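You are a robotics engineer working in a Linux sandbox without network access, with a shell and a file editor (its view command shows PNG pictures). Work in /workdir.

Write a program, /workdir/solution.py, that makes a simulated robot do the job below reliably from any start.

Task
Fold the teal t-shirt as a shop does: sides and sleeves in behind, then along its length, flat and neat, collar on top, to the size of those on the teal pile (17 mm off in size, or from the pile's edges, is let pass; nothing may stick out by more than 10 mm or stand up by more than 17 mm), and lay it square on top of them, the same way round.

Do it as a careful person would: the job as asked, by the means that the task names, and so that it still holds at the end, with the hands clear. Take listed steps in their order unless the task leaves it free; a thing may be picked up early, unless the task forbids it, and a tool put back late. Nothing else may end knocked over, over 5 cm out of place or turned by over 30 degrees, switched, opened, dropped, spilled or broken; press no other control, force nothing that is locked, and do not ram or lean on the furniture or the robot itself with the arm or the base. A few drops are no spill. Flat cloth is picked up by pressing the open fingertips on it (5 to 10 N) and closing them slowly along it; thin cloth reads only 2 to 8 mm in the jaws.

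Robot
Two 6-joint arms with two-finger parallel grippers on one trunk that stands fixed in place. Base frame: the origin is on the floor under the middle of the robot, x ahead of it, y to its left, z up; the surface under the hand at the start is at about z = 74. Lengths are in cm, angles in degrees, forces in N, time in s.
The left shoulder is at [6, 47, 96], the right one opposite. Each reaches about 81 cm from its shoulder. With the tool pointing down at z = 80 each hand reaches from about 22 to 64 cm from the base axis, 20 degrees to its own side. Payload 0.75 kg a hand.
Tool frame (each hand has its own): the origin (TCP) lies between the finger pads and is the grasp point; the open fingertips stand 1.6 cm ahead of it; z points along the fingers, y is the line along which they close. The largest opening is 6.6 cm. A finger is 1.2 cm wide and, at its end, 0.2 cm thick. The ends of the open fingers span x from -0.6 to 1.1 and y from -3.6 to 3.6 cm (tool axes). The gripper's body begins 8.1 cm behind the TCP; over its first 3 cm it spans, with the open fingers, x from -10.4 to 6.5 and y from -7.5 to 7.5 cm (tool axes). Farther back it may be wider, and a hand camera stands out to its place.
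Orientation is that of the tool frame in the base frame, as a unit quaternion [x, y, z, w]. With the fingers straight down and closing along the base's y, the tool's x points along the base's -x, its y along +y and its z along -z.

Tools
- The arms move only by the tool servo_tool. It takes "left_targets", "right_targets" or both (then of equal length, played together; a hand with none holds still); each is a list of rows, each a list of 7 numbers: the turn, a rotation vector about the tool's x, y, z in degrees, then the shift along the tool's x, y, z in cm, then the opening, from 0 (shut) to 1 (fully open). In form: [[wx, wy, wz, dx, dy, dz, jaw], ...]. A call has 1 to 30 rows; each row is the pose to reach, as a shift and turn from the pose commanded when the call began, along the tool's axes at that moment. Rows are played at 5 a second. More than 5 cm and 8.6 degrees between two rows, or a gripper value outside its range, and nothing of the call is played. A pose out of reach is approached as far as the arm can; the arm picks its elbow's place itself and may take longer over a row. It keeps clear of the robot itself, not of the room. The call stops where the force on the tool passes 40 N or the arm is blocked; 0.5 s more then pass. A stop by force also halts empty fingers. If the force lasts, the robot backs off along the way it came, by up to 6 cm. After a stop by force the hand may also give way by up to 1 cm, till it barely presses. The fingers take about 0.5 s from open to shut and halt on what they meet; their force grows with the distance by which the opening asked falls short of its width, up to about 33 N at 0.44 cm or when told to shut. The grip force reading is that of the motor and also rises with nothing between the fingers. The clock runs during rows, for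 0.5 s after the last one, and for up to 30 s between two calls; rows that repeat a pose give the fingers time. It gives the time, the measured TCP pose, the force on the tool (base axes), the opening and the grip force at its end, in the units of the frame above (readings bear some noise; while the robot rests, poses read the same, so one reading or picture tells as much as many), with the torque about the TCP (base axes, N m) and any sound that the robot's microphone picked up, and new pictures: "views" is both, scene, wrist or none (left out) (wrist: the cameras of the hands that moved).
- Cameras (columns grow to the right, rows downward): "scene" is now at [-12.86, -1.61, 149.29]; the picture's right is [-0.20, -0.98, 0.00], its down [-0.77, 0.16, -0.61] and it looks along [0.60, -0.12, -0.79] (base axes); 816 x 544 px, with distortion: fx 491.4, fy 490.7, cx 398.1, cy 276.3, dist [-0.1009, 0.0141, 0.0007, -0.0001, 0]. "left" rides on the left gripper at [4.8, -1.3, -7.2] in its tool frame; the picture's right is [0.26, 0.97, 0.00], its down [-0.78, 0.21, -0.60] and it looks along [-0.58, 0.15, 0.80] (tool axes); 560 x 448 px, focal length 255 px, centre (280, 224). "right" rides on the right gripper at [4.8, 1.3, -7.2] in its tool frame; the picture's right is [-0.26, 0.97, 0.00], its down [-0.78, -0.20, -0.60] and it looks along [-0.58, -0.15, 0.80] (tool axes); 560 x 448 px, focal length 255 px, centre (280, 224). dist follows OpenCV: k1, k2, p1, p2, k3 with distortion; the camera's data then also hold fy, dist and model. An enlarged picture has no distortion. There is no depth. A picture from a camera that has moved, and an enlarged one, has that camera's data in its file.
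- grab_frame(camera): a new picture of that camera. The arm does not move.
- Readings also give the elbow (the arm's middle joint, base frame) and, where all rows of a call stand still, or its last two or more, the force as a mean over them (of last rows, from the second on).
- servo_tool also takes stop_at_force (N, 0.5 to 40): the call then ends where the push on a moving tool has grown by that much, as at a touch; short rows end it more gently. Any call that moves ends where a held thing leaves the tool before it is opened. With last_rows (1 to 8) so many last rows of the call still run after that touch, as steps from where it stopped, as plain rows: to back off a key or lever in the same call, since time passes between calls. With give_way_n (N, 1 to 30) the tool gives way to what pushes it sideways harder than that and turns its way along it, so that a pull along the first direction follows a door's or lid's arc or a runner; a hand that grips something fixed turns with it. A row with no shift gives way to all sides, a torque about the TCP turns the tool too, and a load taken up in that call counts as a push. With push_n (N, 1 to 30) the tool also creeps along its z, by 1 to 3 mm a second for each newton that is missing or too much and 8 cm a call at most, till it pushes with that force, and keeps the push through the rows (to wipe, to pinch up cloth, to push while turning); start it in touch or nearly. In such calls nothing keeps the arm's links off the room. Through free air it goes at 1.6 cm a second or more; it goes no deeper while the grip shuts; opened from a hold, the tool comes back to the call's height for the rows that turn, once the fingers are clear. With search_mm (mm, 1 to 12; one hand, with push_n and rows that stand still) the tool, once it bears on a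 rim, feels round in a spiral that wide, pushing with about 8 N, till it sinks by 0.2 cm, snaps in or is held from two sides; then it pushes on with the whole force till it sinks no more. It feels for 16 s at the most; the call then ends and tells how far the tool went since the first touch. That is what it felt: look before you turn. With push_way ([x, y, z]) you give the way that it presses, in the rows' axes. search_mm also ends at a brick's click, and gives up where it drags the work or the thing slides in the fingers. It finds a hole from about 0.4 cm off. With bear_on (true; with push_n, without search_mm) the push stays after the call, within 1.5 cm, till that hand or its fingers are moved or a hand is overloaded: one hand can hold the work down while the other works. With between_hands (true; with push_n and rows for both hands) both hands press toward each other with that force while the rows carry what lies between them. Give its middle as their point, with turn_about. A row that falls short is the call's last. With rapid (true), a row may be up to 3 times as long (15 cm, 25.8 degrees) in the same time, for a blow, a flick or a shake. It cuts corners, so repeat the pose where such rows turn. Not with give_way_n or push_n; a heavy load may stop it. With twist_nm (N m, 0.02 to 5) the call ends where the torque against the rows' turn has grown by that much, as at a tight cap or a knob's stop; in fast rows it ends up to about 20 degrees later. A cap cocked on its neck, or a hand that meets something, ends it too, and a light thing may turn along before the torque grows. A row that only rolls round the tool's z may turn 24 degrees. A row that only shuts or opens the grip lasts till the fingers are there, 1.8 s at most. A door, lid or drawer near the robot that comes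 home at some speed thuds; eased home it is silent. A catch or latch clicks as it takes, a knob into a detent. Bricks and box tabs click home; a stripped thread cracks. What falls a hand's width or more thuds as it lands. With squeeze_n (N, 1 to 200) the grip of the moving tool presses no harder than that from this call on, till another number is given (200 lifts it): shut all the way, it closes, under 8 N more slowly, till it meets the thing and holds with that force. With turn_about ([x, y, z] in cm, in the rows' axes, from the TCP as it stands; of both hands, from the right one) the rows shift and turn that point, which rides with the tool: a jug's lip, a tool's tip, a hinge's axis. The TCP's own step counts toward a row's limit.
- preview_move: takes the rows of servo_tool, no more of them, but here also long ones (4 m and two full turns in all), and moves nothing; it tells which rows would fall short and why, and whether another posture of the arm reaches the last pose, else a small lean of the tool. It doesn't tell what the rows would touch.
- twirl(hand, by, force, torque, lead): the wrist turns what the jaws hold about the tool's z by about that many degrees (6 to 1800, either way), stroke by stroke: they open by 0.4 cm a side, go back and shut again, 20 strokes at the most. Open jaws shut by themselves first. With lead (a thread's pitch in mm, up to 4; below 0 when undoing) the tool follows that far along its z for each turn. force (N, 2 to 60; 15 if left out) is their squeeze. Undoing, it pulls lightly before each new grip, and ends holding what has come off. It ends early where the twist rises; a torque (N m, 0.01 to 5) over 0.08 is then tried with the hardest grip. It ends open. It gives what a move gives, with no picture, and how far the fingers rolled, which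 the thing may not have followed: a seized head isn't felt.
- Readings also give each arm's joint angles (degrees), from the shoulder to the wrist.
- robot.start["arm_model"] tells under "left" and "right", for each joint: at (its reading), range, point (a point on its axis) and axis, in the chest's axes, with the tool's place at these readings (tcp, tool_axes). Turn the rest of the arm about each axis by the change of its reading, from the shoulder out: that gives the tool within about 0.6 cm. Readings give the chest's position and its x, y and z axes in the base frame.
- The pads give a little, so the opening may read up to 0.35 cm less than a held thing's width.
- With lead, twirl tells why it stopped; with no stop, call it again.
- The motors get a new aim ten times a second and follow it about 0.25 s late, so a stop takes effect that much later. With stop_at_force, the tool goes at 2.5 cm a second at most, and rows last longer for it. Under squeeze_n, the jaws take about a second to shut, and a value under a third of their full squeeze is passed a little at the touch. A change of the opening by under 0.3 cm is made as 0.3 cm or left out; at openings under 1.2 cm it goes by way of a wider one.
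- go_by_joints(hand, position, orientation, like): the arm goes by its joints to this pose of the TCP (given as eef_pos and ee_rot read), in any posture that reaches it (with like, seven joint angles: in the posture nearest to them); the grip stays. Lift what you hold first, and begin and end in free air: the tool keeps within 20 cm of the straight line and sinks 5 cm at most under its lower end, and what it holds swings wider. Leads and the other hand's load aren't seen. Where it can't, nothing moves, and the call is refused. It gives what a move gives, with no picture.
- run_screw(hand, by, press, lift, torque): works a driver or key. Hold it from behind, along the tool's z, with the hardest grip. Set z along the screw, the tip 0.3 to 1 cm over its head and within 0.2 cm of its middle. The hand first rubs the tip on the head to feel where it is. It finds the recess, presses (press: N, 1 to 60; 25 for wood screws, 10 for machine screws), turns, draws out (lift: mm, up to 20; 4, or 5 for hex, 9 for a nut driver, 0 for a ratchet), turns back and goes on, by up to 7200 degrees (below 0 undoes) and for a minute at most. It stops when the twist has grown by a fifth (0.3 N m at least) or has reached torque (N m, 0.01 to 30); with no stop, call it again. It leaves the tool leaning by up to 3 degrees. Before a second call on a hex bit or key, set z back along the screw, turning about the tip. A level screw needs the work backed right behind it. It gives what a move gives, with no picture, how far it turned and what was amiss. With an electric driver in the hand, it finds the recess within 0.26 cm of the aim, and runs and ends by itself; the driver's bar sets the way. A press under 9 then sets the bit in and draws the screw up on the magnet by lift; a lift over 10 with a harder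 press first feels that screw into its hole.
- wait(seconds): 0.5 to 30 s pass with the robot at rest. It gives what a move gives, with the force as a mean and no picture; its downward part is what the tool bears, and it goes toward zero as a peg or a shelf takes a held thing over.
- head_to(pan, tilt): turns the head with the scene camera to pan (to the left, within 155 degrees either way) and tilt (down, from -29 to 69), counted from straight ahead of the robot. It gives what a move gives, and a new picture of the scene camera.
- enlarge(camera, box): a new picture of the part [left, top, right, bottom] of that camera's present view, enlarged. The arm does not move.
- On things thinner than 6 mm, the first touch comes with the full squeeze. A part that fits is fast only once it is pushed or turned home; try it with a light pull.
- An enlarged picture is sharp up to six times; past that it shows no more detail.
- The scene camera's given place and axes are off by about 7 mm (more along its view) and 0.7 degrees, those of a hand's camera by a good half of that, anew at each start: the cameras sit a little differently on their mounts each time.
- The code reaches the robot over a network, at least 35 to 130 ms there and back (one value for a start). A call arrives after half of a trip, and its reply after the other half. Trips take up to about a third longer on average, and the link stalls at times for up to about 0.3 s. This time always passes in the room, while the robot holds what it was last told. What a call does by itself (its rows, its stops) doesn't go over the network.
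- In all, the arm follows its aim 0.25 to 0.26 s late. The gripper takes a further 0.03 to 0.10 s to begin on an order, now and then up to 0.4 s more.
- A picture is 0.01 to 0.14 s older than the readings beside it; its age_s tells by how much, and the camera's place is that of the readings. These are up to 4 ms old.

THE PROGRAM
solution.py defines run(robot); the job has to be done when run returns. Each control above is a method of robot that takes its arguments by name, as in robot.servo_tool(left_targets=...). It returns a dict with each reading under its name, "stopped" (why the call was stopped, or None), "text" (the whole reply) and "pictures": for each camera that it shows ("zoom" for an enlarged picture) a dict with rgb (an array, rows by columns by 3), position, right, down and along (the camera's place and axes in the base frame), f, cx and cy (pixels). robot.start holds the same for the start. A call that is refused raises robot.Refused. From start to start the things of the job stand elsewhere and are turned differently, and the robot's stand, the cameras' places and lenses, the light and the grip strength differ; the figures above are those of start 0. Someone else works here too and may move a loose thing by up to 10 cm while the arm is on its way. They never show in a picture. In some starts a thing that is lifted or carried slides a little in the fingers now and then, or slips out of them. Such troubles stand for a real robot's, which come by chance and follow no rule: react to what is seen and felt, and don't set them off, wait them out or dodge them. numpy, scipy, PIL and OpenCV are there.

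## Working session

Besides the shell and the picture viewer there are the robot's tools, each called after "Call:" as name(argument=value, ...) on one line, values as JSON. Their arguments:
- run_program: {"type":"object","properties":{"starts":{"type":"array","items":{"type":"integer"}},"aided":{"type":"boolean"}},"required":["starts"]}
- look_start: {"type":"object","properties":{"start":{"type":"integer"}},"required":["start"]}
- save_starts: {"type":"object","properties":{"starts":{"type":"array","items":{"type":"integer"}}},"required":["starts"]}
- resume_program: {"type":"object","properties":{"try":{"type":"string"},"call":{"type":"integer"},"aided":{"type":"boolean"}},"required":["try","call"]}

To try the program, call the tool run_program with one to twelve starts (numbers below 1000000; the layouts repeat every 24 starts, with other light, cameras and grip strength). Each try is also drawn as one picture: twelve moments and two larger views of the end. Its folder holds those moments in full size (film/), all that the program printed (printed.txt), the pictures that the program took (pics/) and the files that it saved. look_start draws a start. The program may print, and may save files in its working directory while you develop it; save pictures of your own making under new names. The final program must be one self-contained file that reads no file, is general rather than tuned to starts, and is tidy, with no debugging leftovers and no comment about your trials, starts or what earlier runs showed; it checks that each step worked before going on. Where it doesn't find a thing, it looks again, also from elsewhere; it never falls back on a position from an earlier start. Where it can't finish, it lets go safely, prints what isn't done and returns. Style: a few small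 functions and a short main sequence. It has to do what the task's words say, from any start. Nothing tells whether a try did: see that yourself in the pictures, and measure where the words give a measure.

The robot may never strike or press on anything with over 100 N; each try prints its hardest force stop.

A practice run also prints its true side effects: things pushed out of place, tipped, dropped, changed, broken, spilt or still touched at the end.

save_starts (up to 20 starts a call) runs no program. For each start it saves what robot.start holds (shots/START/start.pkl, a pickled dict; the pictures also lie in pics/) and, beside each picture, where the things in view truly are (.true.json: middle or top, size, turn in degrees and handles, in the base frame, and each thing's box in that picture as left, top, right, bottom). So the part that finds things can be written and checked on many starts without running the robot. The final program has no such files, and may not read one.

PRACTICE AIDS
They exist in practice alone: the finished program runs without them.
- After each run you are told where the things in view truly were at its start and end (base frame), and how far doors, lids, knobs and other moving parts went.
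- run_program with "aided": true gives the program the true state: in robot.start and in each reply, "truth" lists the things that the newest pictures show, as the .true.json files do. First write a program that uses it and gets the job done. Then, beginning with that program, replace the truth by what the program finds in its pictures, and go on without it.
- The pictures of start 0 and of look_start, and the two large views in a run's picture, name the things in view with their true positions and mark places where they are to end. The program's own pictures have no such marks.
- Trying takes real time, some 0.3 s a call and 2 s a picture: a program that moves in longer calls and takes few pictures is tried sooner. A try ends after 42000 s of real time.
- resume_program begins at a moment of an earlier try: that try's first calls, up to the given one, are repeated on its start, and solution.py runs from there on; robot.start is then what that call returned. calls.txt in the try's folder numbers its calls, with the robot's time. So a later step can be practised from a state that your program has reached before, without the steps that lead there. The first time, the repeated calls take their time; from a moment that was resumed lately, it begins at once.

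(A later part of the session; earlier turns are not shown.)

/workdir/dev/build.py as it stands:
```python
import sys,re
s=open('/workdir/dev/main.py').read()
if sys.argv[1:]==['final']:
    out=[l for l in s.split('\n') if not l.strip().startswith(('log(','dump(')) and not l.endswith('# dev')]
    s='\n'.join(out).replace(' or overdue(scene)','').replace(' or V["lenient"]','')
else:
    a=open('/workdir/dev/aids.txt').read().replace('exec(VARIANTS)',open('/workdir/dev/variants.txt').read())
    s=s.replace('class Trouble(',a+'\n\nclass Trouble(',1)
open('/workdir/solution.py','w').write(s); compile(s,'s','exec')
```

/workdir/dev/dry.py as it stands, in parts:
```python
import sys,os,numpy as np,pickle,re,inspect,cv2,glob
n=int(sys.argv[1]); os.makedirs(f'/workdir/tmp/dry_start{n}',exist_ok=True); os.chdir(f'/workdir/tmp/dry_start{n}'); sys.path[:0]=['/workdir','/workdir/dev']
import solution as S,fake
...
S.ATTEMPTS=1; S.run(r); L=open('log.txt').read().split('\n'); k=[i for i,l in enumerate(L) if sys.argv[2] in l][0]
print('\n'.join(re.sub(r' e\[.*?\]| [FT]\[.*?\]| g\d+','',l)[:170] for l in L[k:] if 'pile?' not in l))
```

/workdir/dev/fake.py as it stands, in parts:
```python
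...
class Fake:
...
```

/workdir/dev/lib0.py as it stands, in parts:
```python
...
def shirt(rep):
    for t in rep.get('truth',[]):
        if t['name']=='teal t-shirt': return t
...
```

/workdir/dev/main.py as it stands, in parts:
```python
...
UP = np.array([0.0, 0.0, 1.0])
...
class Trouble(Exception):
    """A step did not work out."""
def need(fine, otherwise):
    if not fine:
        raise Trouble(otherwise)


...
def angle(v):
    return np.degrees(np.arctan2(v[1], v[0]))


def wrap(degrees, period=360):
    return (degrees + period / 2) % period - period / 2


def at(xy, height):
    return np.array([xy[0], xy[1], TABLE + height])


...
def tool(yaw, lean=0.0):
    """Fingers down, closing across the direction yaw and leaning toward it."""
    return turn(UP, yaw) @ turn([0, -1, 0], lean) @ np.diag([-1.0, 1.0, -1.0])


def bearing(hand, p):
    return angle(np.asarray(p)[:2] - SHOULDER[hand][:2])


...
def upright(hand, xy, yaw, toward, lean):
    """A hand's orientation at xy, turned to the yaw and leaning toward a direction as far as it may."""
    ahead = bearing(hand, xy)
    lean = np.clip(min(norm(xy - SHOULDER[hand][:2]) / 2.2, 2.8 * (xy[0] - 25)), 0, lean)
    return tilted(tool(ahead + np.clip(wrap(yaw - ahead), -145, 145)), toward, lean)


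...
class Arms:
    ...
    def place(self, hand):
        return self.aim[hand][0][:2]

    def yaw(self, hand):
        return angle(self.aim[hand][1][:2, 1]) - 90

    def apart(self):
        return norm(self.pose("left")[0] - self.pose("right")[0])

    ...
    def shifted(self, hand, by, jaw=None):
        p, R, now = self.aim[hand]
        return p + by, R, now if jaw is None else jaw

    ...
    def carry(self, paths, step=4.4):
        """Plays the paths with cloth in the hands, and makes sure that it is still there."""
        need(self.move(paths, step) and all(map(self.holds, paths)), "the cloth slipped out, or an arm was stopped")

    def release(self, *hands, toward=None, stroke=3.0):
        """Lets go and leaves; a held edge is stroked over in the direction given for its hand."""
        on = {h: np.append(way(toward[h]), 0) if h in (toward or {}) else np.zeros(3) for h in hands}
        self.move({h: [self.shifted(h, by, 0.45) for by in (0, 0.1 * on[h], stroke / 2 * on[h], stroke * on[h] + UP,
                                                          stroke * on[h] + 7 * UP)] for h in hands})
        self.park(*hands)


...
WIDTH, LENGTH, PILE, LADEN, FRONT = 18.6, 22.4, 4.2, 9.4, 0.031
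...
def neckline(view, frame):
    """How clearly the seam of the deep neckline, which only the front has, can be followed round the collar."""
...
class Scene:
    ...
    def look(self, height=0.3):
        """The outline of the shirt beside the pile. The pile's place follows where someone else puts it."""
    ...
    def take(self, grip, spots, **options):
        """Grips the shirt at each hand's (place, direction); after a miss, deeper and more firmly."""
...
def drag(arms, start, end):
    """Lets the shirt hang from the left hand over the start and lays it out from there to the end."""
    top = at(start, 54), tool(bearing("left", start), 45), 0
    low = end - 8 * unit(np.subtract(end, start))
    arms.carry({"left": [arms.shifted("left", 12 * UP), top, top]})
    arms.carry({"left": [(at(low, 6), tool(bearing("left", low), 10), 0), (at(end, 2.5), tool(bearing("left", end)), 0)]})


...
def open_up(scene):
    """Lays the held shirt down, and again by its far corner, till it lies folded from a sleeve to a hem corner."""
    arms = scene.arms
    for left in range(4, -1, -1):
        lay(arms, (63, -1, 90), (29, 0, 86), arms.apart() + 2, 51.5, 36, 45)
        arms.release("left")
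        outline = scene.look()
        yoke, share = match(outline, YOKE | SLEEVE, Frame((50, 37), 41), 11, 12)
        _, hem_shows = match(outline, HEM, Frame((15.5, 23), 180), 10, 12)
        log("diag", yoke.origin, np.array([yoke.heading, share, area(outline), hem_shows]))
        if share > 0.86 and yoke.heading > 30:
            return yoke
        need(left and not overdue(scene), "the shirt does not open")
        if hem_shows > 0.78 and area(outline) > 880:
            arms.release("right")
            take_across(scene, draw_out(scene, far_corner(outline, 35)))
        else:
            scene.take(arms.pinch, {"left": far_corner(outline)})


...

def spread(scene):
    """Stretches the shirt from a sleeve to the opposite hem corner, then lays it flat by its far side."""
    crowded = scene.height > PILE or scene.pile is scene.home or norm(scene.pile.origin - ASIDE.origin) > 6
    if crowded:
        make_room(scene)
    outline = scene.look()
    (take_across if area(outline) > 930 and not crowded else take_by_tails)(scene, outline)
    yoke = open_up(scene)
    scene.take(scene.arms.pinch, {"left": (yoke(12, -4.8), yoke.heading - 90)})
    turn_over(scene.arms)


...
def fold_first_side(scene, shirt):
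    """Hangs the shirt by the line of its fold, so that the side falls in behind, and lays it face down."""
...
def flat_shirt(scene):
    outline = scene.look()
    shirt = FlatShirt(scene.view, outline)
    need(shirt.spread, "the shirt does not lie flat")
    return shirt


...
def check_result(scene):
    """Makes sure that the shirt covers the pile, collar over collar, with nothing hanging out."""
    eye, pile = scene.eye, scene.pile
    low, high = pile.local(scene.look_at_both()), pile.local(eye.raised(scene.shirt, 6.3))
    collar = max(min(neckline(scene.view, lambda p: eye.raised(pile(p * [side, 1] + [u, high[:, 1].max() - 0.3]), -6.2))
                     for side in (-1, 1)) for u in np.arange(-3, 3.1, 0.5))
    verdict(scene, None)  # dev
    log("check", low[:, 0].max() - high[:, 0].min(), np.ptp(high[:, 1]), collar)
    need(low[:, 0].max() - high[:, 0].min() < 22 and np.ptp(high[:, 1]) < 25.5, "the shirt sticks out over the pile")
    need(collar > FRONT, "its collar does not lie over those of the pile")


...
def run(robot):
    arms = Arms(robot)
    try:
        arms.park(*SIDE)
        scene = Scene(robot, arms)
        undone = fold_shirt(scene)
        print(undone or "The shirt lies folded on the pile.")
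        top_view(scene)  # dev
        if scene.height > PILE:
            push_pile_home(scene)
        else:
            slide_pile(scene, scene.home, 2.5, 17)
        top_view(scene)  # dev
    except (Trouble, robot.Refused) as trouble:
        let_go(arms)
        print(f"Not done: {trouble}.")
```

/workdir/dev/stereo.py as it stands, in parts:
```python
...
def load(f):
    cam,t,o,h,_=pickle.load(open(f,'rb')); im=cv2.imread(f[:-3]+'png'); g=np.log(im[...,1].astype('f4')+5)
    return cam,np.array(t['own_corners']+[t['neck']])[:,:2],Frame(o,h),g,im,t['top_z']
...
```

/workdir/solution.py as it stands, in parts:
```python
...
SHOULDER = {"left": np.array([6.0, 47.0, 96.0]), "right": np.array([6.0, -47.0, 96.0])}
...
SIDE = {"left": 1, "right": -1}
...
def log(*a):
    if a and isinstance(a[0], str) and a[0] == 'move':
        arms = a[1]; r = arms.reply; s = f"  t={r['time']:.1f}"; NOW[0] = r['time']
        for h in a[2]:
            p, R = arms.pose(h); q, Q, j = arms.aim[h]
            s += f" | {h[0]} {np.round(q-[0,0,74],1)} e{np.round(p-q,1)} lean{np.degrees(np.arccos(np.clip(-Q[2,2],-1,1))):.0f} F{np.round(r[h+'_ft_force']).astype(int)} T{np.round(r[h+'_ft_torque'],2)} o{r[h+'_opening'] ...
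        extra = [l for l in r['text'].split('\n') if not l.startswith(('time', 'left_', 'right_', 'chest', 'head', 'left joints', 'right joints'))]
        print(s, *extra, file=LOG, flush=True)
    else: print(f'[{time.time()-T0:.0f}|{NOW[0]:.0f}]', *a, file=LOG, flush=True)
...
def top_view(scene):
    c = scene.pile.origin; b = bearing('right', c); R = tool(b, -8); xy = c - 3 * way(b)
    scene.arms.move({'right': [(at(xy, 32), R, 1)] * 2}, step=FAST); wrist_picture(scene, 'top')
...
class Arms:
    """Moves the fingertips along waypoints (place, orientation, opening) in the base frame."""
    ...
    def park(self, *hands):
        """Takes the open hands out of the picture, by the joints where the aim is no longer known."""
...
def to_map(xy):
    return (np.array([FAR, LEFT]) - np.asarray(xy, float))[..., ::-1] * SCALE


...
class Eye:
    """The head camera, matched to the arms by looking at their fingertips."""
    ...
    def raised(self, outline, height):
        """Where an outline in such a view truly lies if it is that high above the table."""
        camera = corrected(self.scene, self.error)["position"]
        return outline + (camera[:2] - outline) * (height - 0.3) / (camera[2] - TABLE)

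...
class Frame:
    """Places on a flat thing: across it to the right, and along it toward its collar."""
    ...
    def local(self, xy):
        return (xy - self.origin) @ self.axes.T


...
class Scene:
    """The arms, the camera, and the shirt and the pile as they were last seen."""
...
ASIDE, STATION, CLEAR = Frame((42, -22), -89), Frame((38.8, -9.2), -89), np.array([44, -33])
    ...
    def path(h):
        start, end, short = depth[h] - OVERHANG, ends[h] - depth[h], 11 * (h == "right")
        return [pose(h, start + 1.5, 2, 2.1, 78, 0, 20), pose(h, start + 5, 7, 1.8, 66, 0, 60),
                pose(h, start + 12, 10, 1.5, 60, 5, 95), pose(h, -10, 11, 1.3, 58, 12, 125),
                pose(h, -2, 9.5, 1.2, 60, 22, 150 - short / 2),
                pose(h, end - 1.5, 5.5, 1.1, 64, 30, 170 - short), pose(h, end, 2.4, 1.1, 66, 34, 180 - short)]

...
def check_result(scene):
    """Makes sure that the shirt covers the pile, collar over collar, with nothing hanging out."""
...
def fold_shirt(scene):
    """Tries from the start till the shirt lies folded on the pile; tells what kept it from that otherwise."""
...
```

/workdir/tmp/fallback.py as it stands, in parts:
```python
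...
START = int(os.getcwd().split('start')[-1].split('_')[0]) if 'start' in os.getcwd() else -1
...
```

```bash
cd /workdir; cat > tmp/step.py <<'EOF'
import sys,glob,pickle,cv2,numpy as np,os
os.chdir('/workdir/tmp'); sys.path.insert(0,'/workdir')
import solution as S; from solution import *
for d in sorted(sum((glob.glob(f'/workdir/runs/{r}_*') for r in sys.argv[1:]),[])):
    fs=sorted(glob.glob(d+'/*check_result.pkl'))
    if not fs: continue
    o,t,po,ph,ft=pickle.load(open(fs[-1],'rb')); v=cv2.imread(fs[-1][:-3]+'png')[...,::-1]; st=pickle.load(open(glob.glob(d+'/*_start.pkl')[0],'rb'))
    e=Eye.__new__(Eye); e.error=st[1]; e.scene=dict(position=st[2],right=[0,-1,0],down=[-.77,0,-.64],along=[.64,0,-.77]); pile=Frame(po,ph)
    top=pile.local(e.raised(o,6.3))[:,1].max(); g=np.log(cv2.GaussianBlur(v[...,1:].mean(2),(0,0),1.5)+5); out=[]
    for us in (np.arange(-7.5,-5.9,.25),np.arange(6,7.6,.25)):
        U,W=np.meshgrid(us,np.arange(-9,-2.4,.1),indexing='ij'); p=to_map(e.raised(pile(np.dstack([U,W+top])),-6.2)); G=map_coordinates(g,p.T[::-1],order=1).T
        out.append(np.median((G[:,:-6]-G[:,6:]).max(1)))
    print(d[-11:],np.round(out,2))
EOF
python3 tmp/step.py 031 034 035
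```

```text
031_start84 [0.07 0.08]
031_start85 [0.05 0.05]
031_start86 [0.08 0.12]
031_start87 [0.07 0.27]
031_start88 [0.06 0.31]
031_start90 [0.09 0.09]
031_start91 [0.16 0.07]
031_start93 [0.1  0.17]
34_start100 [0.04 0.09]
34_start102 [0.06 0.03]
34_start103 [0.06 0.08]
34_start104 [0.07 0.37]
34_start105 [0.06 0.13]
34_start107 [0.05 0.07]
034_start97 [0.06 0.07]
034_start98 [0.07 0.09]
35_start108 [0.07 0.09]
35_start109 [0.05 0.06]
35_start110 [0.06 0.09]
35_start111 [0.04 0.08]
35_start112 [0.09 0.13]
35_start113 [0.04 0.14]
35_start115 [0.05 0.04]
```

```bash
cd /workdir; python3 - <<'EOF'
s=open('dev/main.py').read()
b='''    collar = max(neckline(scene.view, lambda p: eye.raised(pile(p * [side, 1] + [u, high[:, 1].max() - 0.3]), -6.2))
                 for side in (-1, 1) for u in np.arange(-1.5, 1.6, 0.5))
'''
a='''    collar = max(min(neckline(scene.view, lambda p: eye.raised(pile(p * [side, 1] + [u, high[:, 1].max() - 0.3]), -6.2))
                     for side in (-1, 1)) for u in np.arange(-3, 3.1, 0.5))
'''
assert a in s; s=s.replace(a,b)
a='''        try:
            spread(scene)
'''
assert a in s; s=s.replace(a,'''        try:
            experiment(scene)  # dev
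            spread(scene)
''')
a='''    arms.carry({"left": [arms.shifted("left", 12 * UP), top, top]})
'''
assert a in s; s=s.replace(a,a+'''    if V["shake"]: shake(arms, "left")  # dev\n''')
a='''        top_view(scene)  # dev
        if scene.height > PILE:'''
assert a in s; s=s.replace(a,'''        if V.get("half"): return  # dev\n'''+a)
open('dev/main.py','w').write(s)
EOF
cat > dev/variants.txt <<'EOF'
V = dict(real=8200, shake=START % 2, half=1, cycle=0)
def shake(arms, *hands):
    ups = (6, 6, -5, -5, 6, 6, -5, -5, 6, 6, 0, 0) if len(hands) == 1 else (-9, -9, 1, 1, -9, -9, 1, 1, 0)
    arms.carry({h: [arms.shifted(h, z * UP) for z in ups] for h in hands}, 14)
def experiment(scene):
    arms = scene.arms; k = V['cycle']; V['cycle'] += 1
    plan = ['fold', 'across', 'heap', 'across', 'fold', 'heap'] if START % 4 < 2 else ['fold', 'across', 'across', 'heap', 'fold', 'across']
    what = plan[k % 6]
    if what == 'heap' and not V.get('forced'): what = 'across'; V['cycle'] -= 1
    V['forced'] = 0; log('CYCLE', k, what)
    if what == 'heap':
        o = scene.look(); scene.take(arms.pinch, {'left': (o.mean(0) + [0, START % 5 * 3 - 6], 90)})
        arms.carry({'left': [(at((46, 22), z), tool(bearing('left', (46, 22)), 20), 0) for z in (38, 38, 10)]}); arms.release('left')
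    spread(scene); shirt = flat_shirt(scene)
    if what == 'fold' and shirt.face_up:
        fold_first_side(scene, shirt); shirt = flat_shirt(scene)
        need(shirt.neat and not shirt.face_up, "the first side is not folded neatly")
    V['forced'] = 1
    raise Trouble('FORCED')
EOF
python3 dev/build.py; cat dev/fake.py | head -80
```

```text
import pickle,numpy as np,cv2,ik
from scipy.spatial.transform import Rotation as Ro
SH={'left':np.array([6,47,96.]),'right':np.array([6,-47,96.])}
class Fake:
    class Refused(Exception): pass
    def __init__(s,n=0):
        s.start=pickle.load(open(f'/workdir/shots/{n}/start.pkl','rb')); s.r=dict(s.start); s.r['text']=''; s.r['stopped']=None
    box=None; top=6.3
    prev={'left':None,'right':None}
    def go_by_joints(s,hand,position,orientation):
        s.r=dict(s.r); s.r[hand+'_eef_pos']=position; s.r[hand+'_ee_rot']=orientation; return s.r
    def check(s,k):
        n=len(k.get('left_targets') or k.get('right_targets')); worst={}
        for i in range(n):
            B={}
            for h in SH:
                p=np.array(s.r[h+'_eef_pos']); R=Ro.from_quat(s.r[h+'_ee_rot']); w=k[h+'_targets'][i] if h+'_targets' in k else [0]*7
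                q=p+R.apply(w[3:6]); Q=(R*Ro.from_rotvec(w[:3],degrees=True)).as_matrix(); old=s.prev[h]; j,e,wr=ik.joints(h,q,Q,old); s.prev[h]=j; P,r=B[h]=ik.arm(h,q,Q,e,wr)
                pl=(np.hypot(np.maximum(P[:,0]-19.3,0),np.maximum(P[:,2]-80,0))-r).min(); tb=(P[:,2]-r).min()-74
                if pl<2.3: worst[h+' PLATE']=min(round(pl,1),worst.get(h+' PLATE',9))
                if s.box is not None:
                    l=np.abs(s.box.local(P[:,:2]))-[9.5,11.5]; c=(np.sqrt((np.maximum(l,0)**2).sum(1)+np.maximum(P[:,2]-74-s.top,0)**2)-r)[r>1.3].min()
                    if c<2.5: worst[h+' PILE']=min(round(c,1),worst.get(h+' PILE',9))
                if tb<1: worst[h+' TABLE']=round(tb,1)
                if abs(j[0])>172 or abs(j[2])>172 or not -103<j[1]<124: worst[h+' JOINT']=j.round()
                if old is not None and np.abs(j-old).max()>45: worst[h+' JUMP']=(j-old).round()
            g=(np.linalg.norm(B['left'][0][:,None]-B['right'][0],axis=2)-B['left'][1][:,None]-B['right'][1]).min()
            if g<1: worst['GAP']=min(round(g,1),worst.get('GAP',9))
        return ' '.join(f'!!{a} {b}' for a,b in worst.items())
    def servo_tool(s,**k):
        r=dict(s.r); n=0; r['text']=s.check(k)
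        for h in SH:
            rows=k.get(h+'_targets')
            if rows is None: continue
            assert 1<=len(rows)<=30 and n in (0,len(rows)); n=len(rows)
            p=np.array(r[h+'_eef_pos']); R=Ro.from_quat(r[h+'_ee_rot']); lp,lR=p,R
            for w in rows:
                q=p+R.apply(w[3:6]); Q=R*Ro.from_rotvec(w[:3],degrees=True); m=3 if k.get('rapid') else 1
                assert np.linalg.norm(q-lp)<=5*m,('step',np.linalg.norm(q-lp)); assert np.degrees((lR.inv()*Q).magnitude())<=8.6*m,'turn'
                assert np.linalg.norm(q-20*Q.as_matrix()[:,2]-SH[h])<58.7,'reach'; assert 0<=w[6]<=1
                lp,lR=q,Q
            r[h+'_eef_pos']=list(lp); r[h+'_ee_rot']=list(lR.as_quat()); r[h+'_opening']=max(.3,6.6*w[6])
        r['time']+=n*.2+.5; s.r=r; return r
    def head_to(s,**k): return s.r
    def grab_frame(s,**k): return s.r
    def wait(s,**k): return s.r
    def enlarge(s,camera,box): return dict(s.r,pictures={'zoom':s.start['pictures'][camera]})
```

```bash
cd /workdir; cat > dev/dry2.py <<'EOF'
# dry2.py START view1 view2 ... : plays spread() on recorded views (e.g. 035s119:07), pile already aside
import sys,os,numpy as np,pickle,re,cv2,glob
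n=int(sys.argv[1]); os.makedirs(f'/workdir/tmp/dry_start{n}',exist_ok=True); os.chdir(f'/workdir/tmp/dry_start{n}'); sys.path[:0]=['/workdir','/workdir/dev']
import solution as S,fake
from solution import *
S.dump=lambda t,*a:t; r=fake.Fake(n%24); Q=sys.argv[2:]
for h in SHOULDER: r.r[h+'_ft_force']=[0,0,9]
def look(self,height=.3):
    if not Q: raise KeyboardInterrupt
    d,k=Q.pop(0).split(':'); f=glob.glob(f"/workdir/runs/{d.replace('s','_start')}/{k}_*.pkl")[0]
    self.view=cv2.imread(f[:-3]+'png')[...,::-1]; self.shirt=pickle.load(open(f,'rb'))[0]; S.log('LOOK',d,k); return self.shirt
Scene.look=look; arms=Arms(r); arms.reply=r.r; arms.park(*SIDE); sc=Scene.__new__(Scene); sc.arms=arms; sc.height=PILE; sc.pile=ASIDE; sc.home=Frame((0,0),0)
try: fold_shirt(sc)
except KeyboardInterrupt: pass
print('\n'.join(re.sub(r' e\[.*?\]| [FT]\[.*?\]| g\d+','',l)[:170] for l in open('log.txt').read().split('\n') if 'stretch' not in l and (os.environ.get('ALL') or '!!' in l or l.startswith('[') or 'MISS' in l)))
EOF
python3 dev/dry2.py 1 035s119:05 035s119:06 035s119:07 034s96:07 031s95:07 035s113:07 035s113:09 035s110:07 035s110:08 035s110:09 035s110:09 035s110:07 035s117:08 035s117:08 035s109:25 035s110:08 035s108:16 035s118:07 035s110:07 035s110:08 035s110:08 035s110:03 035s110:06
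```

```text
[0|2] CYCLE 0 fold
[0|2] LOOK 035s119 05
[0|18] LOOK 035s119 06
[0|25] span 46.24095876112218 44.237948170712286
[0|31] taut 51.5
  t=33.4 | l [63.  50.5 45. ] lean40 o0.30 | r [63. -1. 45.] lean80 o0.30 !!right JUMP [ 46.  13. -47.]
[1|40] LOOK 035s119 07
[1|40] diag [38.44 39.8 ] [ 51.54   0.68 601.81   0.35]
[1|46] span 28.771240515628538 26.742042157354547
[1|60] taut 51.5
  t=62.2 | l [63.  50.5 45. ] lean40 o0.30 | r [63. -1. 45.] lean80 o0.30 !!right JUMP [ 46.  13. -47.]
[1|69] LOOK 034s96 07
[1|69] diag [42.53 40.59] [ 43.87   0.77 703.76   0.33]
[1|75] span 42.74790775085101 40.728730474584395
[1|83] taut 51.5
  t=84.8 | l [63.  50.5 45. ] lean40 o0.30 | r [63. -1. 45.] lean80 o0.30 !!right JUMP [ 46.  13. -47.]
[2|92] LOOK 031s95 07
[2|92] diag [38.23 41.82] [ 53.37   0.79 646.07   0.17]
[2|98] span 30.53692491222742 28.50953495668019
[2|111] taut 51.5
  t=112.9 | l [63.  50.5 45. ] lean40 o0.30 | r [63. -1. 45.] lean80 o0.30 !!right JUMP [ 46.  13. -47.]
[2|120] LOOK 035s113 07
[2|120] diag [57.35 32.55] [  25.93    0.74 1071.62    0.83]
[2|145] LOOK 035s113 09
[3|152] span 43.675004202759645 41.67417315470152
[3|160] taut 51.5
  t=161.8 | l [63.  50.5 45. ] lean40 o0.30 | r [63. -1. 45.] lean80 o0.30 !!right JUMP [ 46.  13. -47.]
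[3|169] LOOK 035s110 07
[3|169] diag [51.94 36.17] [ 33.59   0.99 847.08   0.61]
[3|175] span 36.76778759429161 34.745309815887275
[3|180] taut 39
[3|192] LOOK 035s110 08
[4|192] flat [44.95 40.23] [80.17 77.8  77.87  1.    1.    0.97] [-1.81 -0.26] face 0.063 umin -13.3 True False
[4|205] span 39.3 37.95721832459925
[4|208] taut 39.3
[4|220] LOOK 035s110 09
[4|220] flat [40.81 39.75] [87.92 90.4  65.95  0.98  0.97  0.88] [ 0.36 -0.29] face 0.009 umin -9.2 True True
[4|220] TROUBLE FORCED
[4|220] CYCLE 1 across
[4|220] LOOK 035s110 09
[5|226] span 42.54733276462072 40.54716973628951
[5|234] taut 51.5
  t=236.4 | l [63.  50.5 45. ] lean40 o0.30 | r [63. -1. 45.] lean80 o0.30 !!right JUMP [ 46.  13. -47.]
[5|244] LOOK 035s110 07
[5|244] diag [51.94 36.17] [ 33.59   0.99 847.08   0.61]
[5|249] span 36.76778759429182 34.745309815887275
[5|254] taut 39
[5|266] LOOK 035s117 08
[6|266] flat [45.29 40.19] [80.03 89.66 71.92  0.98  0.55  1.  ] [-9.84  7.43] face 0.071 umin -12.9 False False
[6|266] TROUBLE the shirt does not lie flat
[6|266] CYCLE 2 across
[6|266] LOOK 035s117 08
[6|272] span 44.06503048025979 42.06418871913494
[6|280] taut 51.5
  t=282.3 | l [63.  50.5 45. ] lean40 o0.30 | r [63. -1. 45.] lean80 o0.30 !!right JUMP [ 46.  13. -47.]
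[6|289] LOOK 035s109 25
[6|289] diag [60.25 47.6 ] [ 19.78   0.26 826.94   0.64]
[6|295] span 46.07257859523899 44.05484858711678
[6|301] taut 51.5
  t=303.7 | l [63.  50.5 45. ] lean40 o0.30 | r [63. -1. 45.] lean80 o0.30 !!right JUMP [ 46.  13. -47.]
[6|311] LOOK 035s110 08
[6|311] diag [59.46 33.75] [  56.9     0.44 1241.91    0.35]
[7|317] span 45.91037371482096 43.88419211808055
  t=320.6 | l [63.  44.9 45. ] lean40 o0.30 | r [63. -1. 45.] lean80 o0.30 !!right JOINT [ -19.   23. -209.]
  t=321.3 | l [63.  46.6 45. ] lean40 o0.30 !!right JOINT [ -19.   23. -209.]
  t=322.0 | l [63.  48.3 45. ] lean40 o0.30 !!right JOINT [ -19.   23. -209.]
  t=322.7 | l [63. 50. 45.] lean40 o0.30 !!right JOINT [ -19.   23. -209.]
  t=323.4 | l [63.  50.5 45. ] lean40 o0.30 !!right JOINT [ -19.   23. -209.]
[7|323] taut 51.5
  t=325.7 | l [63.  50.5 45. ] lean40 o0.30 | r [63. -1. 45.] lean80 o0.30 !!right JUMP [ 46.  13. -47.] !!right JOINT [ -19.   23. -209.]
  t=329.6 | l [32.6 51.4  1.5] lean12 o0.30 | r [29.  -0.   1.5] lean11 o0.30 !!right JOINT [ -34.   40. -175.]
[7|333] LOOK 035s108 16
[7|333] diag [46.14 32.38] [ 63.33   0.37 564.45   0.3 ]
[7|339] span 36.177628854851434 34.154762686045686
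  t=342.4 | l [63.  35.2 45. ] lean43 o0.30 | r [63. -1. 45.] lean80 o0.30 !!right JOINT [ -19.   23. -209.]
  t=343.1 | l [63.  36.9 45. ] lean42 o0.30 !!right JOINT [ -19.   23. -209.]
  t=343.8 | l [63.  38.6 45. ] lean41 o0.30 !!right JOINT [ -19.   23. -209.]
  t=344.5 | l [63.  40.3 45. ] lean41 o0.30 !!right JOINT [ -19.   23. -209.]
  t=345.2 | l [63. 42. 45.] lean40 o0.30 !!right JOINT [ -19.   23. -209.]
  t=345.9 | l [63.  43.7 45. ] lean40 o0.30 !!right JOINT [ -19.   23. -209.]
  t=346.6 | l [63.  45.4 45. ] lean40 o0.30 !!right JOINT [ -19.   23. -209.]
  t=347.3 | l [63.  47.1 45. ] lean40 o0.30 !!right JOINT [ -19.   23. -209.]
  t=348.0 | l [63.  48.8 45. ] lean40 o0.30 !!right JOINT [ -19.   23. -209.]
  t=348.7 | l [63.  50.5 45. ] lean40 o0.30 !!right JOINT [ -19.   23. -209.]
  t=349.4 | l [63.  50.5 45. ] lean40 o0.30 !!right JOINT [ -19.   23. -209.]
[7|349] taut 51.5
  t=351.7 | l [63.  50.5 45. ] lean40 o0.30 | r [63. -1. 45.] lean80 o0.30 !!right JUMP [ 46.  13. -47.] !!right JOINT [ -19.   23. -209.]
  t=355.6 | l [32.6 51.4  1.5] lean12 o0.30 | r [29.  -0.   1.5] lean11 o0.30 !!right JOINT [ -13.   55. -203.]
  t=357.3 | l [32.6 51.4  8.5] lean12 o2.97 !!right JOINT [ -13.   55. -203.]
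  t=358.8 | l [24. 64. 38.] lean0 o6.60 !!right JOINT [ -13.   55. -203.]
[7|359] LOOK 035s118 07
[7|359] diag [39.99 39.73] [ 51.11   0.74 631.31   0.34]
  t=361.1 | l [50.2 17.3  8.3] lean0 o4.60 !!right JOINT [ -13.   55. -203.]
  t=362.2 | l [50.2 17.3  2.1] lean0 o4.60 !!right JOINT [ -13.   55. -203.]
  t=363.1 | l [50.2 17.3 -0.2] lean0 o4.60 !!right JOINT [ -13.   55. -203.]
  t=363.8 | l [50.2 17.3 -0.2] lean0 o0.30 !!right JOINT [ -13.   55. -203.]
  t=364.7 | l [50.2 17.3  2.8] lean0 o0.30 !!right JOINT [ -13.   55. -203.]
[7|365] span 29.400114846604037 27.37158734175385
  t=368.4 | l [63.  28.4 45. ] lean46 o0.30 | r [63. -1. 45.] lean80 o0.30 !!right JOINT [ -19.   23. -285.]
  t=369.1 | l [63.  30.1 45. ] lean45 o0.30 !!right JOINT [ -19.   23. -285.]
  t=369.8 | l [63.  31.8 45. ] lean44 o0.30 !!right JOINT [ -19.   23. -285.]
  t=370.5 | l [63.  33.5 45. ] lean43 o0.30 !!right JOINT [ -19.   23. -285.]
  t=371.2 | l [63.  35.2 45. ] lean43 o0.30 !!right JOINT [ -19.   23. -285.]
  t=371.9 | l [63.  36.9 45. ] lean42 o0.30 !!right JOINT [ -19.   23. -285.]
  t=372.6 | l [63.  38.6 45. ] lean41 o0.30 !!right JOINT [ -19.   23. -285.]
  t=373.3 | l [63.  40.3 45. ] lean41 o0.30 !!right JOINT [ -19.   23. -285.]
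  t=374.0 | l [63. 42. 45.] lean40 o0.30 !!right JOINT [ -19.   23. -285.]
  t=374.7 | l [63.  43.7 45. ] lean40 o0.30 !!right JOINT [ -19.   23. -285.]
  t=375.4 | l [63.  45.4 45. ] lean40 o0.30 !!right JOINT [ -19.   23. -285.]
  t=376.1 | l [63.  47.1 45. ] lean40 o0.30 !!right JOINT [ -19.   23. -285.]
  t=376.8 | l [63.  48.8 45. ] lean40 o0.30 !!right JOINT [ -19.   23. -285.]
  t=377.5 | l [63.  50.5 45. ] lean40 o0.30 !!right JOINT [ -19.   23. -285.]
[7|377] taut 51.5
  t=379.8 | l [63.  50.5 45. ] lean40 o0.30 | r [63. -1. 45.] lean80 o0.30 !!right JOINT [ -19.   23. -285.] !!right JUMP [ 46.  13. -47.]
  t=383.7 | l [32.6 51.4  1.5] lean12 o0.30 | r [29.  -0.   1.5] lean11 o0.30 !!right JOINT [ -13.   55. -250.]
  t=385.4 | l [32.6 51.4  8.5] lean12 o2.97 !!right JOINT [ -13.   55. -250.]
  t=386.9 | l [24. 64. 38.] lean0 o6.60 !!right JOINT [ -13.   55. -250.]
[7|387] LOOK 035s110 07
[7|387] diag [51.94 36.17] [ 33.59   0.99 847.08   0.61]
  t=389.2 | l [54.6 23.5  8.3] lean0 o4.60 !!right JOINT [ -13.   55. -250.]
  t=390.3 | l [54.6 23.5  2.1] lean0 o4.60 !!right JOINT [ -13.   55. -250.]
  t=391.2 | l [54.6 23.5 -0.3] lean0 o4.60 !!right JOINT [ -13.   55. -250.]
  t=391.9 | l [54.6 23.5 -0.3] lean0 o0.30 !!right JOINT [ -13.   55. -250.]
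  t=392.8 | l [54.6 23.5  2.8] lean0 o0.30 !!right JOINT [ -13.   55. -250.]
[8|393] span 36.76778759429328 34.745309815887275
  t=396.3 | l [75.7 32.2 42. ] lean68 o0.30 | r [65. -3. 42.] lean76 o0.30 !!right JOINT [ -23.   26. -313.]
  t=397.0 | l [76.2 33.8 42. ] lean68 o0.30 !!right JOINT [ -23.   26. -313.]
  t=397.7 | l [76.4 34.3 42. ] lean69 o0.30 !!right JOINT [ -23.   26. -313.]
[8|398] taut 39
  t=400.0 | l [76.4 34.3 42. ] lean69 o0.30 | r [65. -3. 42.] lean76 o0.30 !!right JOINT [ -23.   26. -313.]
  t=404.1 | l [33.6 40.5  1.5] lean13 o0.30 | r [27.5  2.   1.5] lean7 o0.30 !!right JOINT [  -8.   60. -292.]
  t=405.8 | l [33.6 40.5  8.5] lean13 o2.97 | r [27.5  2.   8.5] lean7 o2.97 !!right JOINT [  -7.   69. -293.]
  t=408.3 | l [24. 64. 38.] lean0 o6.60 | r [ 24. -64.  38.] lean0 o6.60 !!right JOINT [   0.  104. -360.]
[8|408] LOOK 035s110 08
[8|408] flat [44.95 40.23] [80.17 77.8  77.87  1.    1.    0.97] [-1.81 -0.26] face 0.063 umin -13.3 True False
[8|408] TROUBLE FORCED
[8|408] CYCLE 2 heap
[8|408] LOOK 035s110 08
  t=410.6 | l [43.7 14.4  8.3] lean0 o4.60 !!right JOINT [   0.  104. -360.]
  t=411.7 | l [43.7 14.4  2.1] lean0 o4.60 !!right JOINT [   0.  104. -360.]
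  t=412.6 | l [43.7 14.4 -0.2] lean0 o4.60 !!right JOINT [   0.  104. -360.]
  t=413.3 | l [43.7 14.4 -0.2] lean0 o0.30 !!right JOINT [   0.  104. -360.]
  t=414.2 | l [43.7 14.4  2.8] lean0 o0.30 !!right JOINT [   0.  104. -360.]
  t=418.1 | l [46. 22. 10.] lean20 o0.30 !!right JOINT [   0.  104. -360.]
  t=419.8 | l [46. 22. 17.] lean20 o2.97 !!right JOINT [   0.  104. -360.]
  t=421.9 | l [24. 64. 38.] lean0 o6.60 !!right JOINT [   0.  104. -360.]
[8|422] LOOK 035s110 03
  t=424.8 | l [53.8 -3.5  8.9] lean34 o4.60 !!right JOINT [   0.  104. -360.]
  t=425.9 | l [53.8 -3.5  2.7] lean34 o4.60 !!right JOINT [   0.  104. -360.]
  t=426.8 | l [53.8 -3.5  0. ] lean34 o4.60 !!right JOINT [   0.  104. -360.]
  t=427.5 | l [53.8 -3.5  0. ] lean34 o0.30 !!right JOINT [   0.  104. -360.]
  t=428.4 | l [53.8 -3.5  3.4] lean34 o0.30 !!right JOINT [   0.  104. -360.]
  t=431.7 | l [33. -3. 54.] lean57 o0.30 !!right JOINT [   0.  104. -360.]
  t=434.6 | l [33. -3. 54.] lean57 o0.30 !!right JOINT [   0.  104. -360.]
  t=438.7 | l [52.  50.   2.5] lean0 o0.30 !!right JOINT [   0.  104. -360.]
[8|439] LOOK 035s110 06
  t=441.8 | r [29.8  9.7  8.4] lean10 o4.60 !!right JOINT [   3.   72. -378.]
  t=442.9 | r [29.8  9.7  2.2] lean10 o4.60 !!right JOINT [   3.   64. -378.]
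  t=443.8 | r [29.8  9.7 -0.2] lean10 o4.60 !!right JOINT [   3.   62. -378.]
  t=444.5 | r [29.8  9.7 -0.2] lean10 o0.30 !!right JOINT [   3.   62. -378.]
  t=445.4 | r [29.8  9.7  2.9] lean10 o0.30 !!right JOINT [   3.   65. -378.]
[8|445] span 48.025617661096945 46.02350474076334
  t=449.1 | l [63. 47. 45.] lean40 o0.30 | r [63. -1. 45.] lean80 o0.30 !!right JOINT [ -19.   23. -427.]
  t=449.8 | l [63.  48.7 45. ] lean40 o0.30 !!right JOINT [ -19.   23. -427.]
  t=450.5 | l [63.  50.4 45. ] lean40 o0.30 !!right JOINT [ -19.   23. -427.]
  t=451.2 | l [63.  50.5 45. ] lean40 o0.30 !!right JOINT [ -19.   23. -427.]
[8|451] taut 51.5
  t=453.5 | l [63.  50.5 45. ] lean40 o0.30 | r [63. -1. 45.] lean80 o0.30 !!right JOINT [ -19.   23. -427.] !!right JUMP [ 46.  13. -47.]
  t=457.4 | l [32.6 51.4  1.5] lean12 o0.30 | r [29.  -0.   1.5] lean11 o0.30 !!right JOINT [ -13.   55. -392.]
  t=459.1 | l [32.6 51.4  8.5] lean12 o2.97 !!right JOINT [ -13.   55. -392.]
  t=460.6 | l [24. 64. 38.] lean0 o6.60 !!right JOINT [ -13.   55. -392.]
```

```bash
cd /workdir; python3 - <<'EOF'
s=open('dev/main.py').read()
def rep(a,b,n=1):
    global s
    assert s.count(a)==n,(a,s.count(a)); s=s.replace(a,b)
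rep("np.clip(wrap(yaw - ahead), -145, 145)","np.clip(yaw - ahead, -145, 145)")
rep('''        return angle(self.aim[hand][1][:2, 1]) - 90
''','''        ahead = bearing(hand, self.place(hand))
        return ahead + wrap(angle(self.aim[hand][1][:2, 1]) - 90 - ahead)
''')
rep("(63, -1, 90), (29, 0, 86), arms.apart() + 2, 51.5, 36, 45)","(62, -1, 90), (29, 0, 86), arms.apart() + 2, 51.5, 36, 44)")
open('dev/main.py','w').write(s)
EOF
python3 dev/build.py; python3 dev/dry2.py 1 035s119:05 035s119:06 035s119:07 034s96:07 031s95:07 035s113:07 035s113:09 035s110:07 035s110:08 035s110:09 035s110:09 035s110:07 035s117:08 035s117:08 035s109:25 035s110:08 035s108:16 035s118:07 035s110:07 035s110:08 035s110:08 035s110:03 035s110:06 | grep '!!'; echo; ALL=1 python3 dev/dry2.py 2 035s119:05 035s119:06 035s119:07 035s110:08 035s110:07 035s110:08 | tail -80
```

```text
[1|36] LOOK 035s119 07
[1|36] diag [38.44 39.8 ] [ 51.54   0.68 601.81   0.35]
  t=37.8 | l [49.1 17.6  8.3] lean0 o4.60 
  t=38.9 | l [49.1 17.6  2.1] lean0 o4.60 
  t=39.8 | l [49.1 17.6 -0.2] lean0 o4.60 
  t=40.5 | l [49.1 17.6 -0.2] lean0 o0.30 
  t=41.4 | l [49.1 17.6  2.8] lean0 o0.30 
[1|41] span 28.77124051562857 26.742042157354547
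  t=44.9 | l [62.  27.8 44. ] lean43 o0.30 | r [62. -1. 44.] lean76 o0.30 
  t=45.6 | l [62.  29.5 44. ] lean42 o0.30 
  t=46.3 | l [62.  31.2 44. ] lean41 o0.30 
  t=47.0 | l [62.  32.9 44. ] lean40 o0.30 
  t=47.7 | l [62.  34.6 44. ] lean39 o0.30 
  t=48.4 | l [62.  36.3 44. ] lean38 o0.30 
  t=49.1 | l [62. 38. 44.] lean38 o0.30 
  t=49.8 | l [62.  39.7 44. ] lean37 o0.30 
  t=50.5 | l [62.  41.4 44. ] lean37 o0.30 
  t=51.2 | l [62.  43.1 44. ] lean37 o0.30 
  t=51.9 | l [62.  44.8 44. ] lean36 o0.30 
  t=52.6 | l [62.  46.5 44. ] lean36 o0.30 
  t=53.3 | l [62.  48.2 44. ] lean36 o0.30 
  t=54.0 | l [62.  49.9 44. ] lean36 o0.30 
  t=54.7 | l [62.  50.5 44. ] lean36 o0.30 
[1|55] taut 51.5
  t=58.6 | l [32.6 51.4  1.5] lean12 o0.30 | r [29.  -0.   1.5] lean11 o0.30 
  t=60.3 | l [32.6 51.4  8.5] lean12 o2.97 
  t=61.8 | l [24. 64. 38.] lean0 o6.60 
[1|62] LOOK 035s110 08
[1|62] diag [59.46 33.75] [  56.9     0.44 1241.91    0.35]
  t=64.1 | l [64.8 25.4  8.5] lean14 o4.60 
  t=65.2 | l [64.8 25.4  2.3] lean14 o4.60 
  t=66.1 | l [64.8 25.4 -0.2] lean14 o4.60 
  t=66.8 | l [64.8 25.4 -0.2] lean14 o0.30 
  t=67.7 | l [64.8 25.4  3. ] lean14 o0.30 
[1|68] span 45.91037371482255 43.88419211808055
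  t=71.4 | l [62.  44.9 44. ] lean36 o0.30 | r [62. -1. 44.] lean76 o0.30 
  t=72.1 | l [62.  46.6 44. ] lean36 o0.30 
  t=72.8 | l [62.  48.3 44. ] lean36 o0.30 
  t=73.5 | l [62. 50. 44.] lean36 o0.30 
  t=74.2 | l [62.  50.5 44. ] lean36 o0.30 
[1|74] taut 51.5
  t=78.1 | l [32.6 51.4  1.5] lean12 o0.30 | r [29.  -0.   1.5] lean11 o0.30 
  t=79.8 | l [32.6 51.4  8.5] lean12 o2.97 
  t=81.3 | l [24. 64. 38.] lean0 o6.60 
[2|81] LOOK 035s110 07
[2|81] diag [51.94 36.17] [ 33.59   0.99 847.08   0.61]
  t=83.6 | l [54.6 23.5  8.3] lean0 o4.60 
  t=84.7 | l [54.6 23.5  2.1] lean0 o4.60 
  t=85.6 | l [54.6 23.5 -0.3] lean0 o4.60 
  t=86.3 | l [54.6 23.5 -0.3] lean0 o0.30 
  t=87.2 | l [54.6 23.5  2.8] lean0 o0.30 
[2|87] span 36.76778759429284 34.745309815887275
  t=90.7 | l [75.7 32.2 42. ] lean68 o0.30 | r [65. -3. 42.] lean76 o0.30 
  t=91.4 | l [76.2 33.8 42. ] lean68 o0.30 
  t=92.1 | l [76.4 34.3 42. ] lean69 o0.30 
[2|92] taut 39
  t=96.2 | l [33.6 40.5  1.5] lean13 o0.30 | r [27.5  2.   1.5] lean7 o0.30 
  t=97.9 | l [33.6 40.5  8.5] lean13 o2.97 | r [27.5  2.   8.5] lean7 o2.97 
  t=102.2 | l [24. 64. 38.] lean0 o6.60 | r [ 24. -64.  38.] lean0 o6.60 
[2|102] LOOK 035s110 08
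[2|102] flat [44.95 40.23] [80.17 77.8  77.87  1.    1.    0.97] [-1.81 -0.26] face 0.063 umin -13.3 True False
  t=105.1 | r [51.8 -3.4  8.6] lean18 o4.80 
  t=106.2 | r [51.8 -3.4  2.4] lean18 o4.80 
  t=107.1 | r [51.8 -3.4 -0.1] lean18 o4.80 
  t=108.4 | r [49.  -2.6 -0.1] lean18 o0.30 
  t=109.3 | r [49.4 -2.9  3. ] lean18 o0.30 
  t=112.2 | l [53.1 34.9  8.3] lean0 o4.60 
  t=113.3 | l [53.1 34.9  2.1] lean0 o4.60 
  t=114.2 | l [53.1 34.9 -0.2] lean0 o4.60 
  t=114.9 | l [53.1 34.9 -0.2] lean0 o0.30 
  t=115.8 | l [53.1 34.9  2.8] lean0 o0.30 
[2|116] span 39.3 37.95721832459925
  t=119.1 | l [75.3 37.8 41. ] lean62 o0.30 | r [64.5 -0.  41. ] lean80 o0.30 
[3|119] taut 39.3
  t=123.0 | l [33.8 36.5  1.5] lean14 o0.30 | r [26.  -2.   1.5] lean3 o0.30 
  t=124.9 | r [36.2 -2.7  1.2] lean10 o0.30 
  t=125.6 | r [36.2 -2.7  1.2] lean10 o0.30 
  t=127.3 | l [30.8 36.5  8.5] lean14 o2.97 | r [39.2 -2.7  8.2] lean10 o2.97 
  t=130.4 | l [24. 64. 38.] lean0 o6.60 | r [ 24. -64.  38.] lean0 o6.60 
```

```bash
cd /workdir; cp dev/main.py dev/main_036.py
```

```text
(no output)
```

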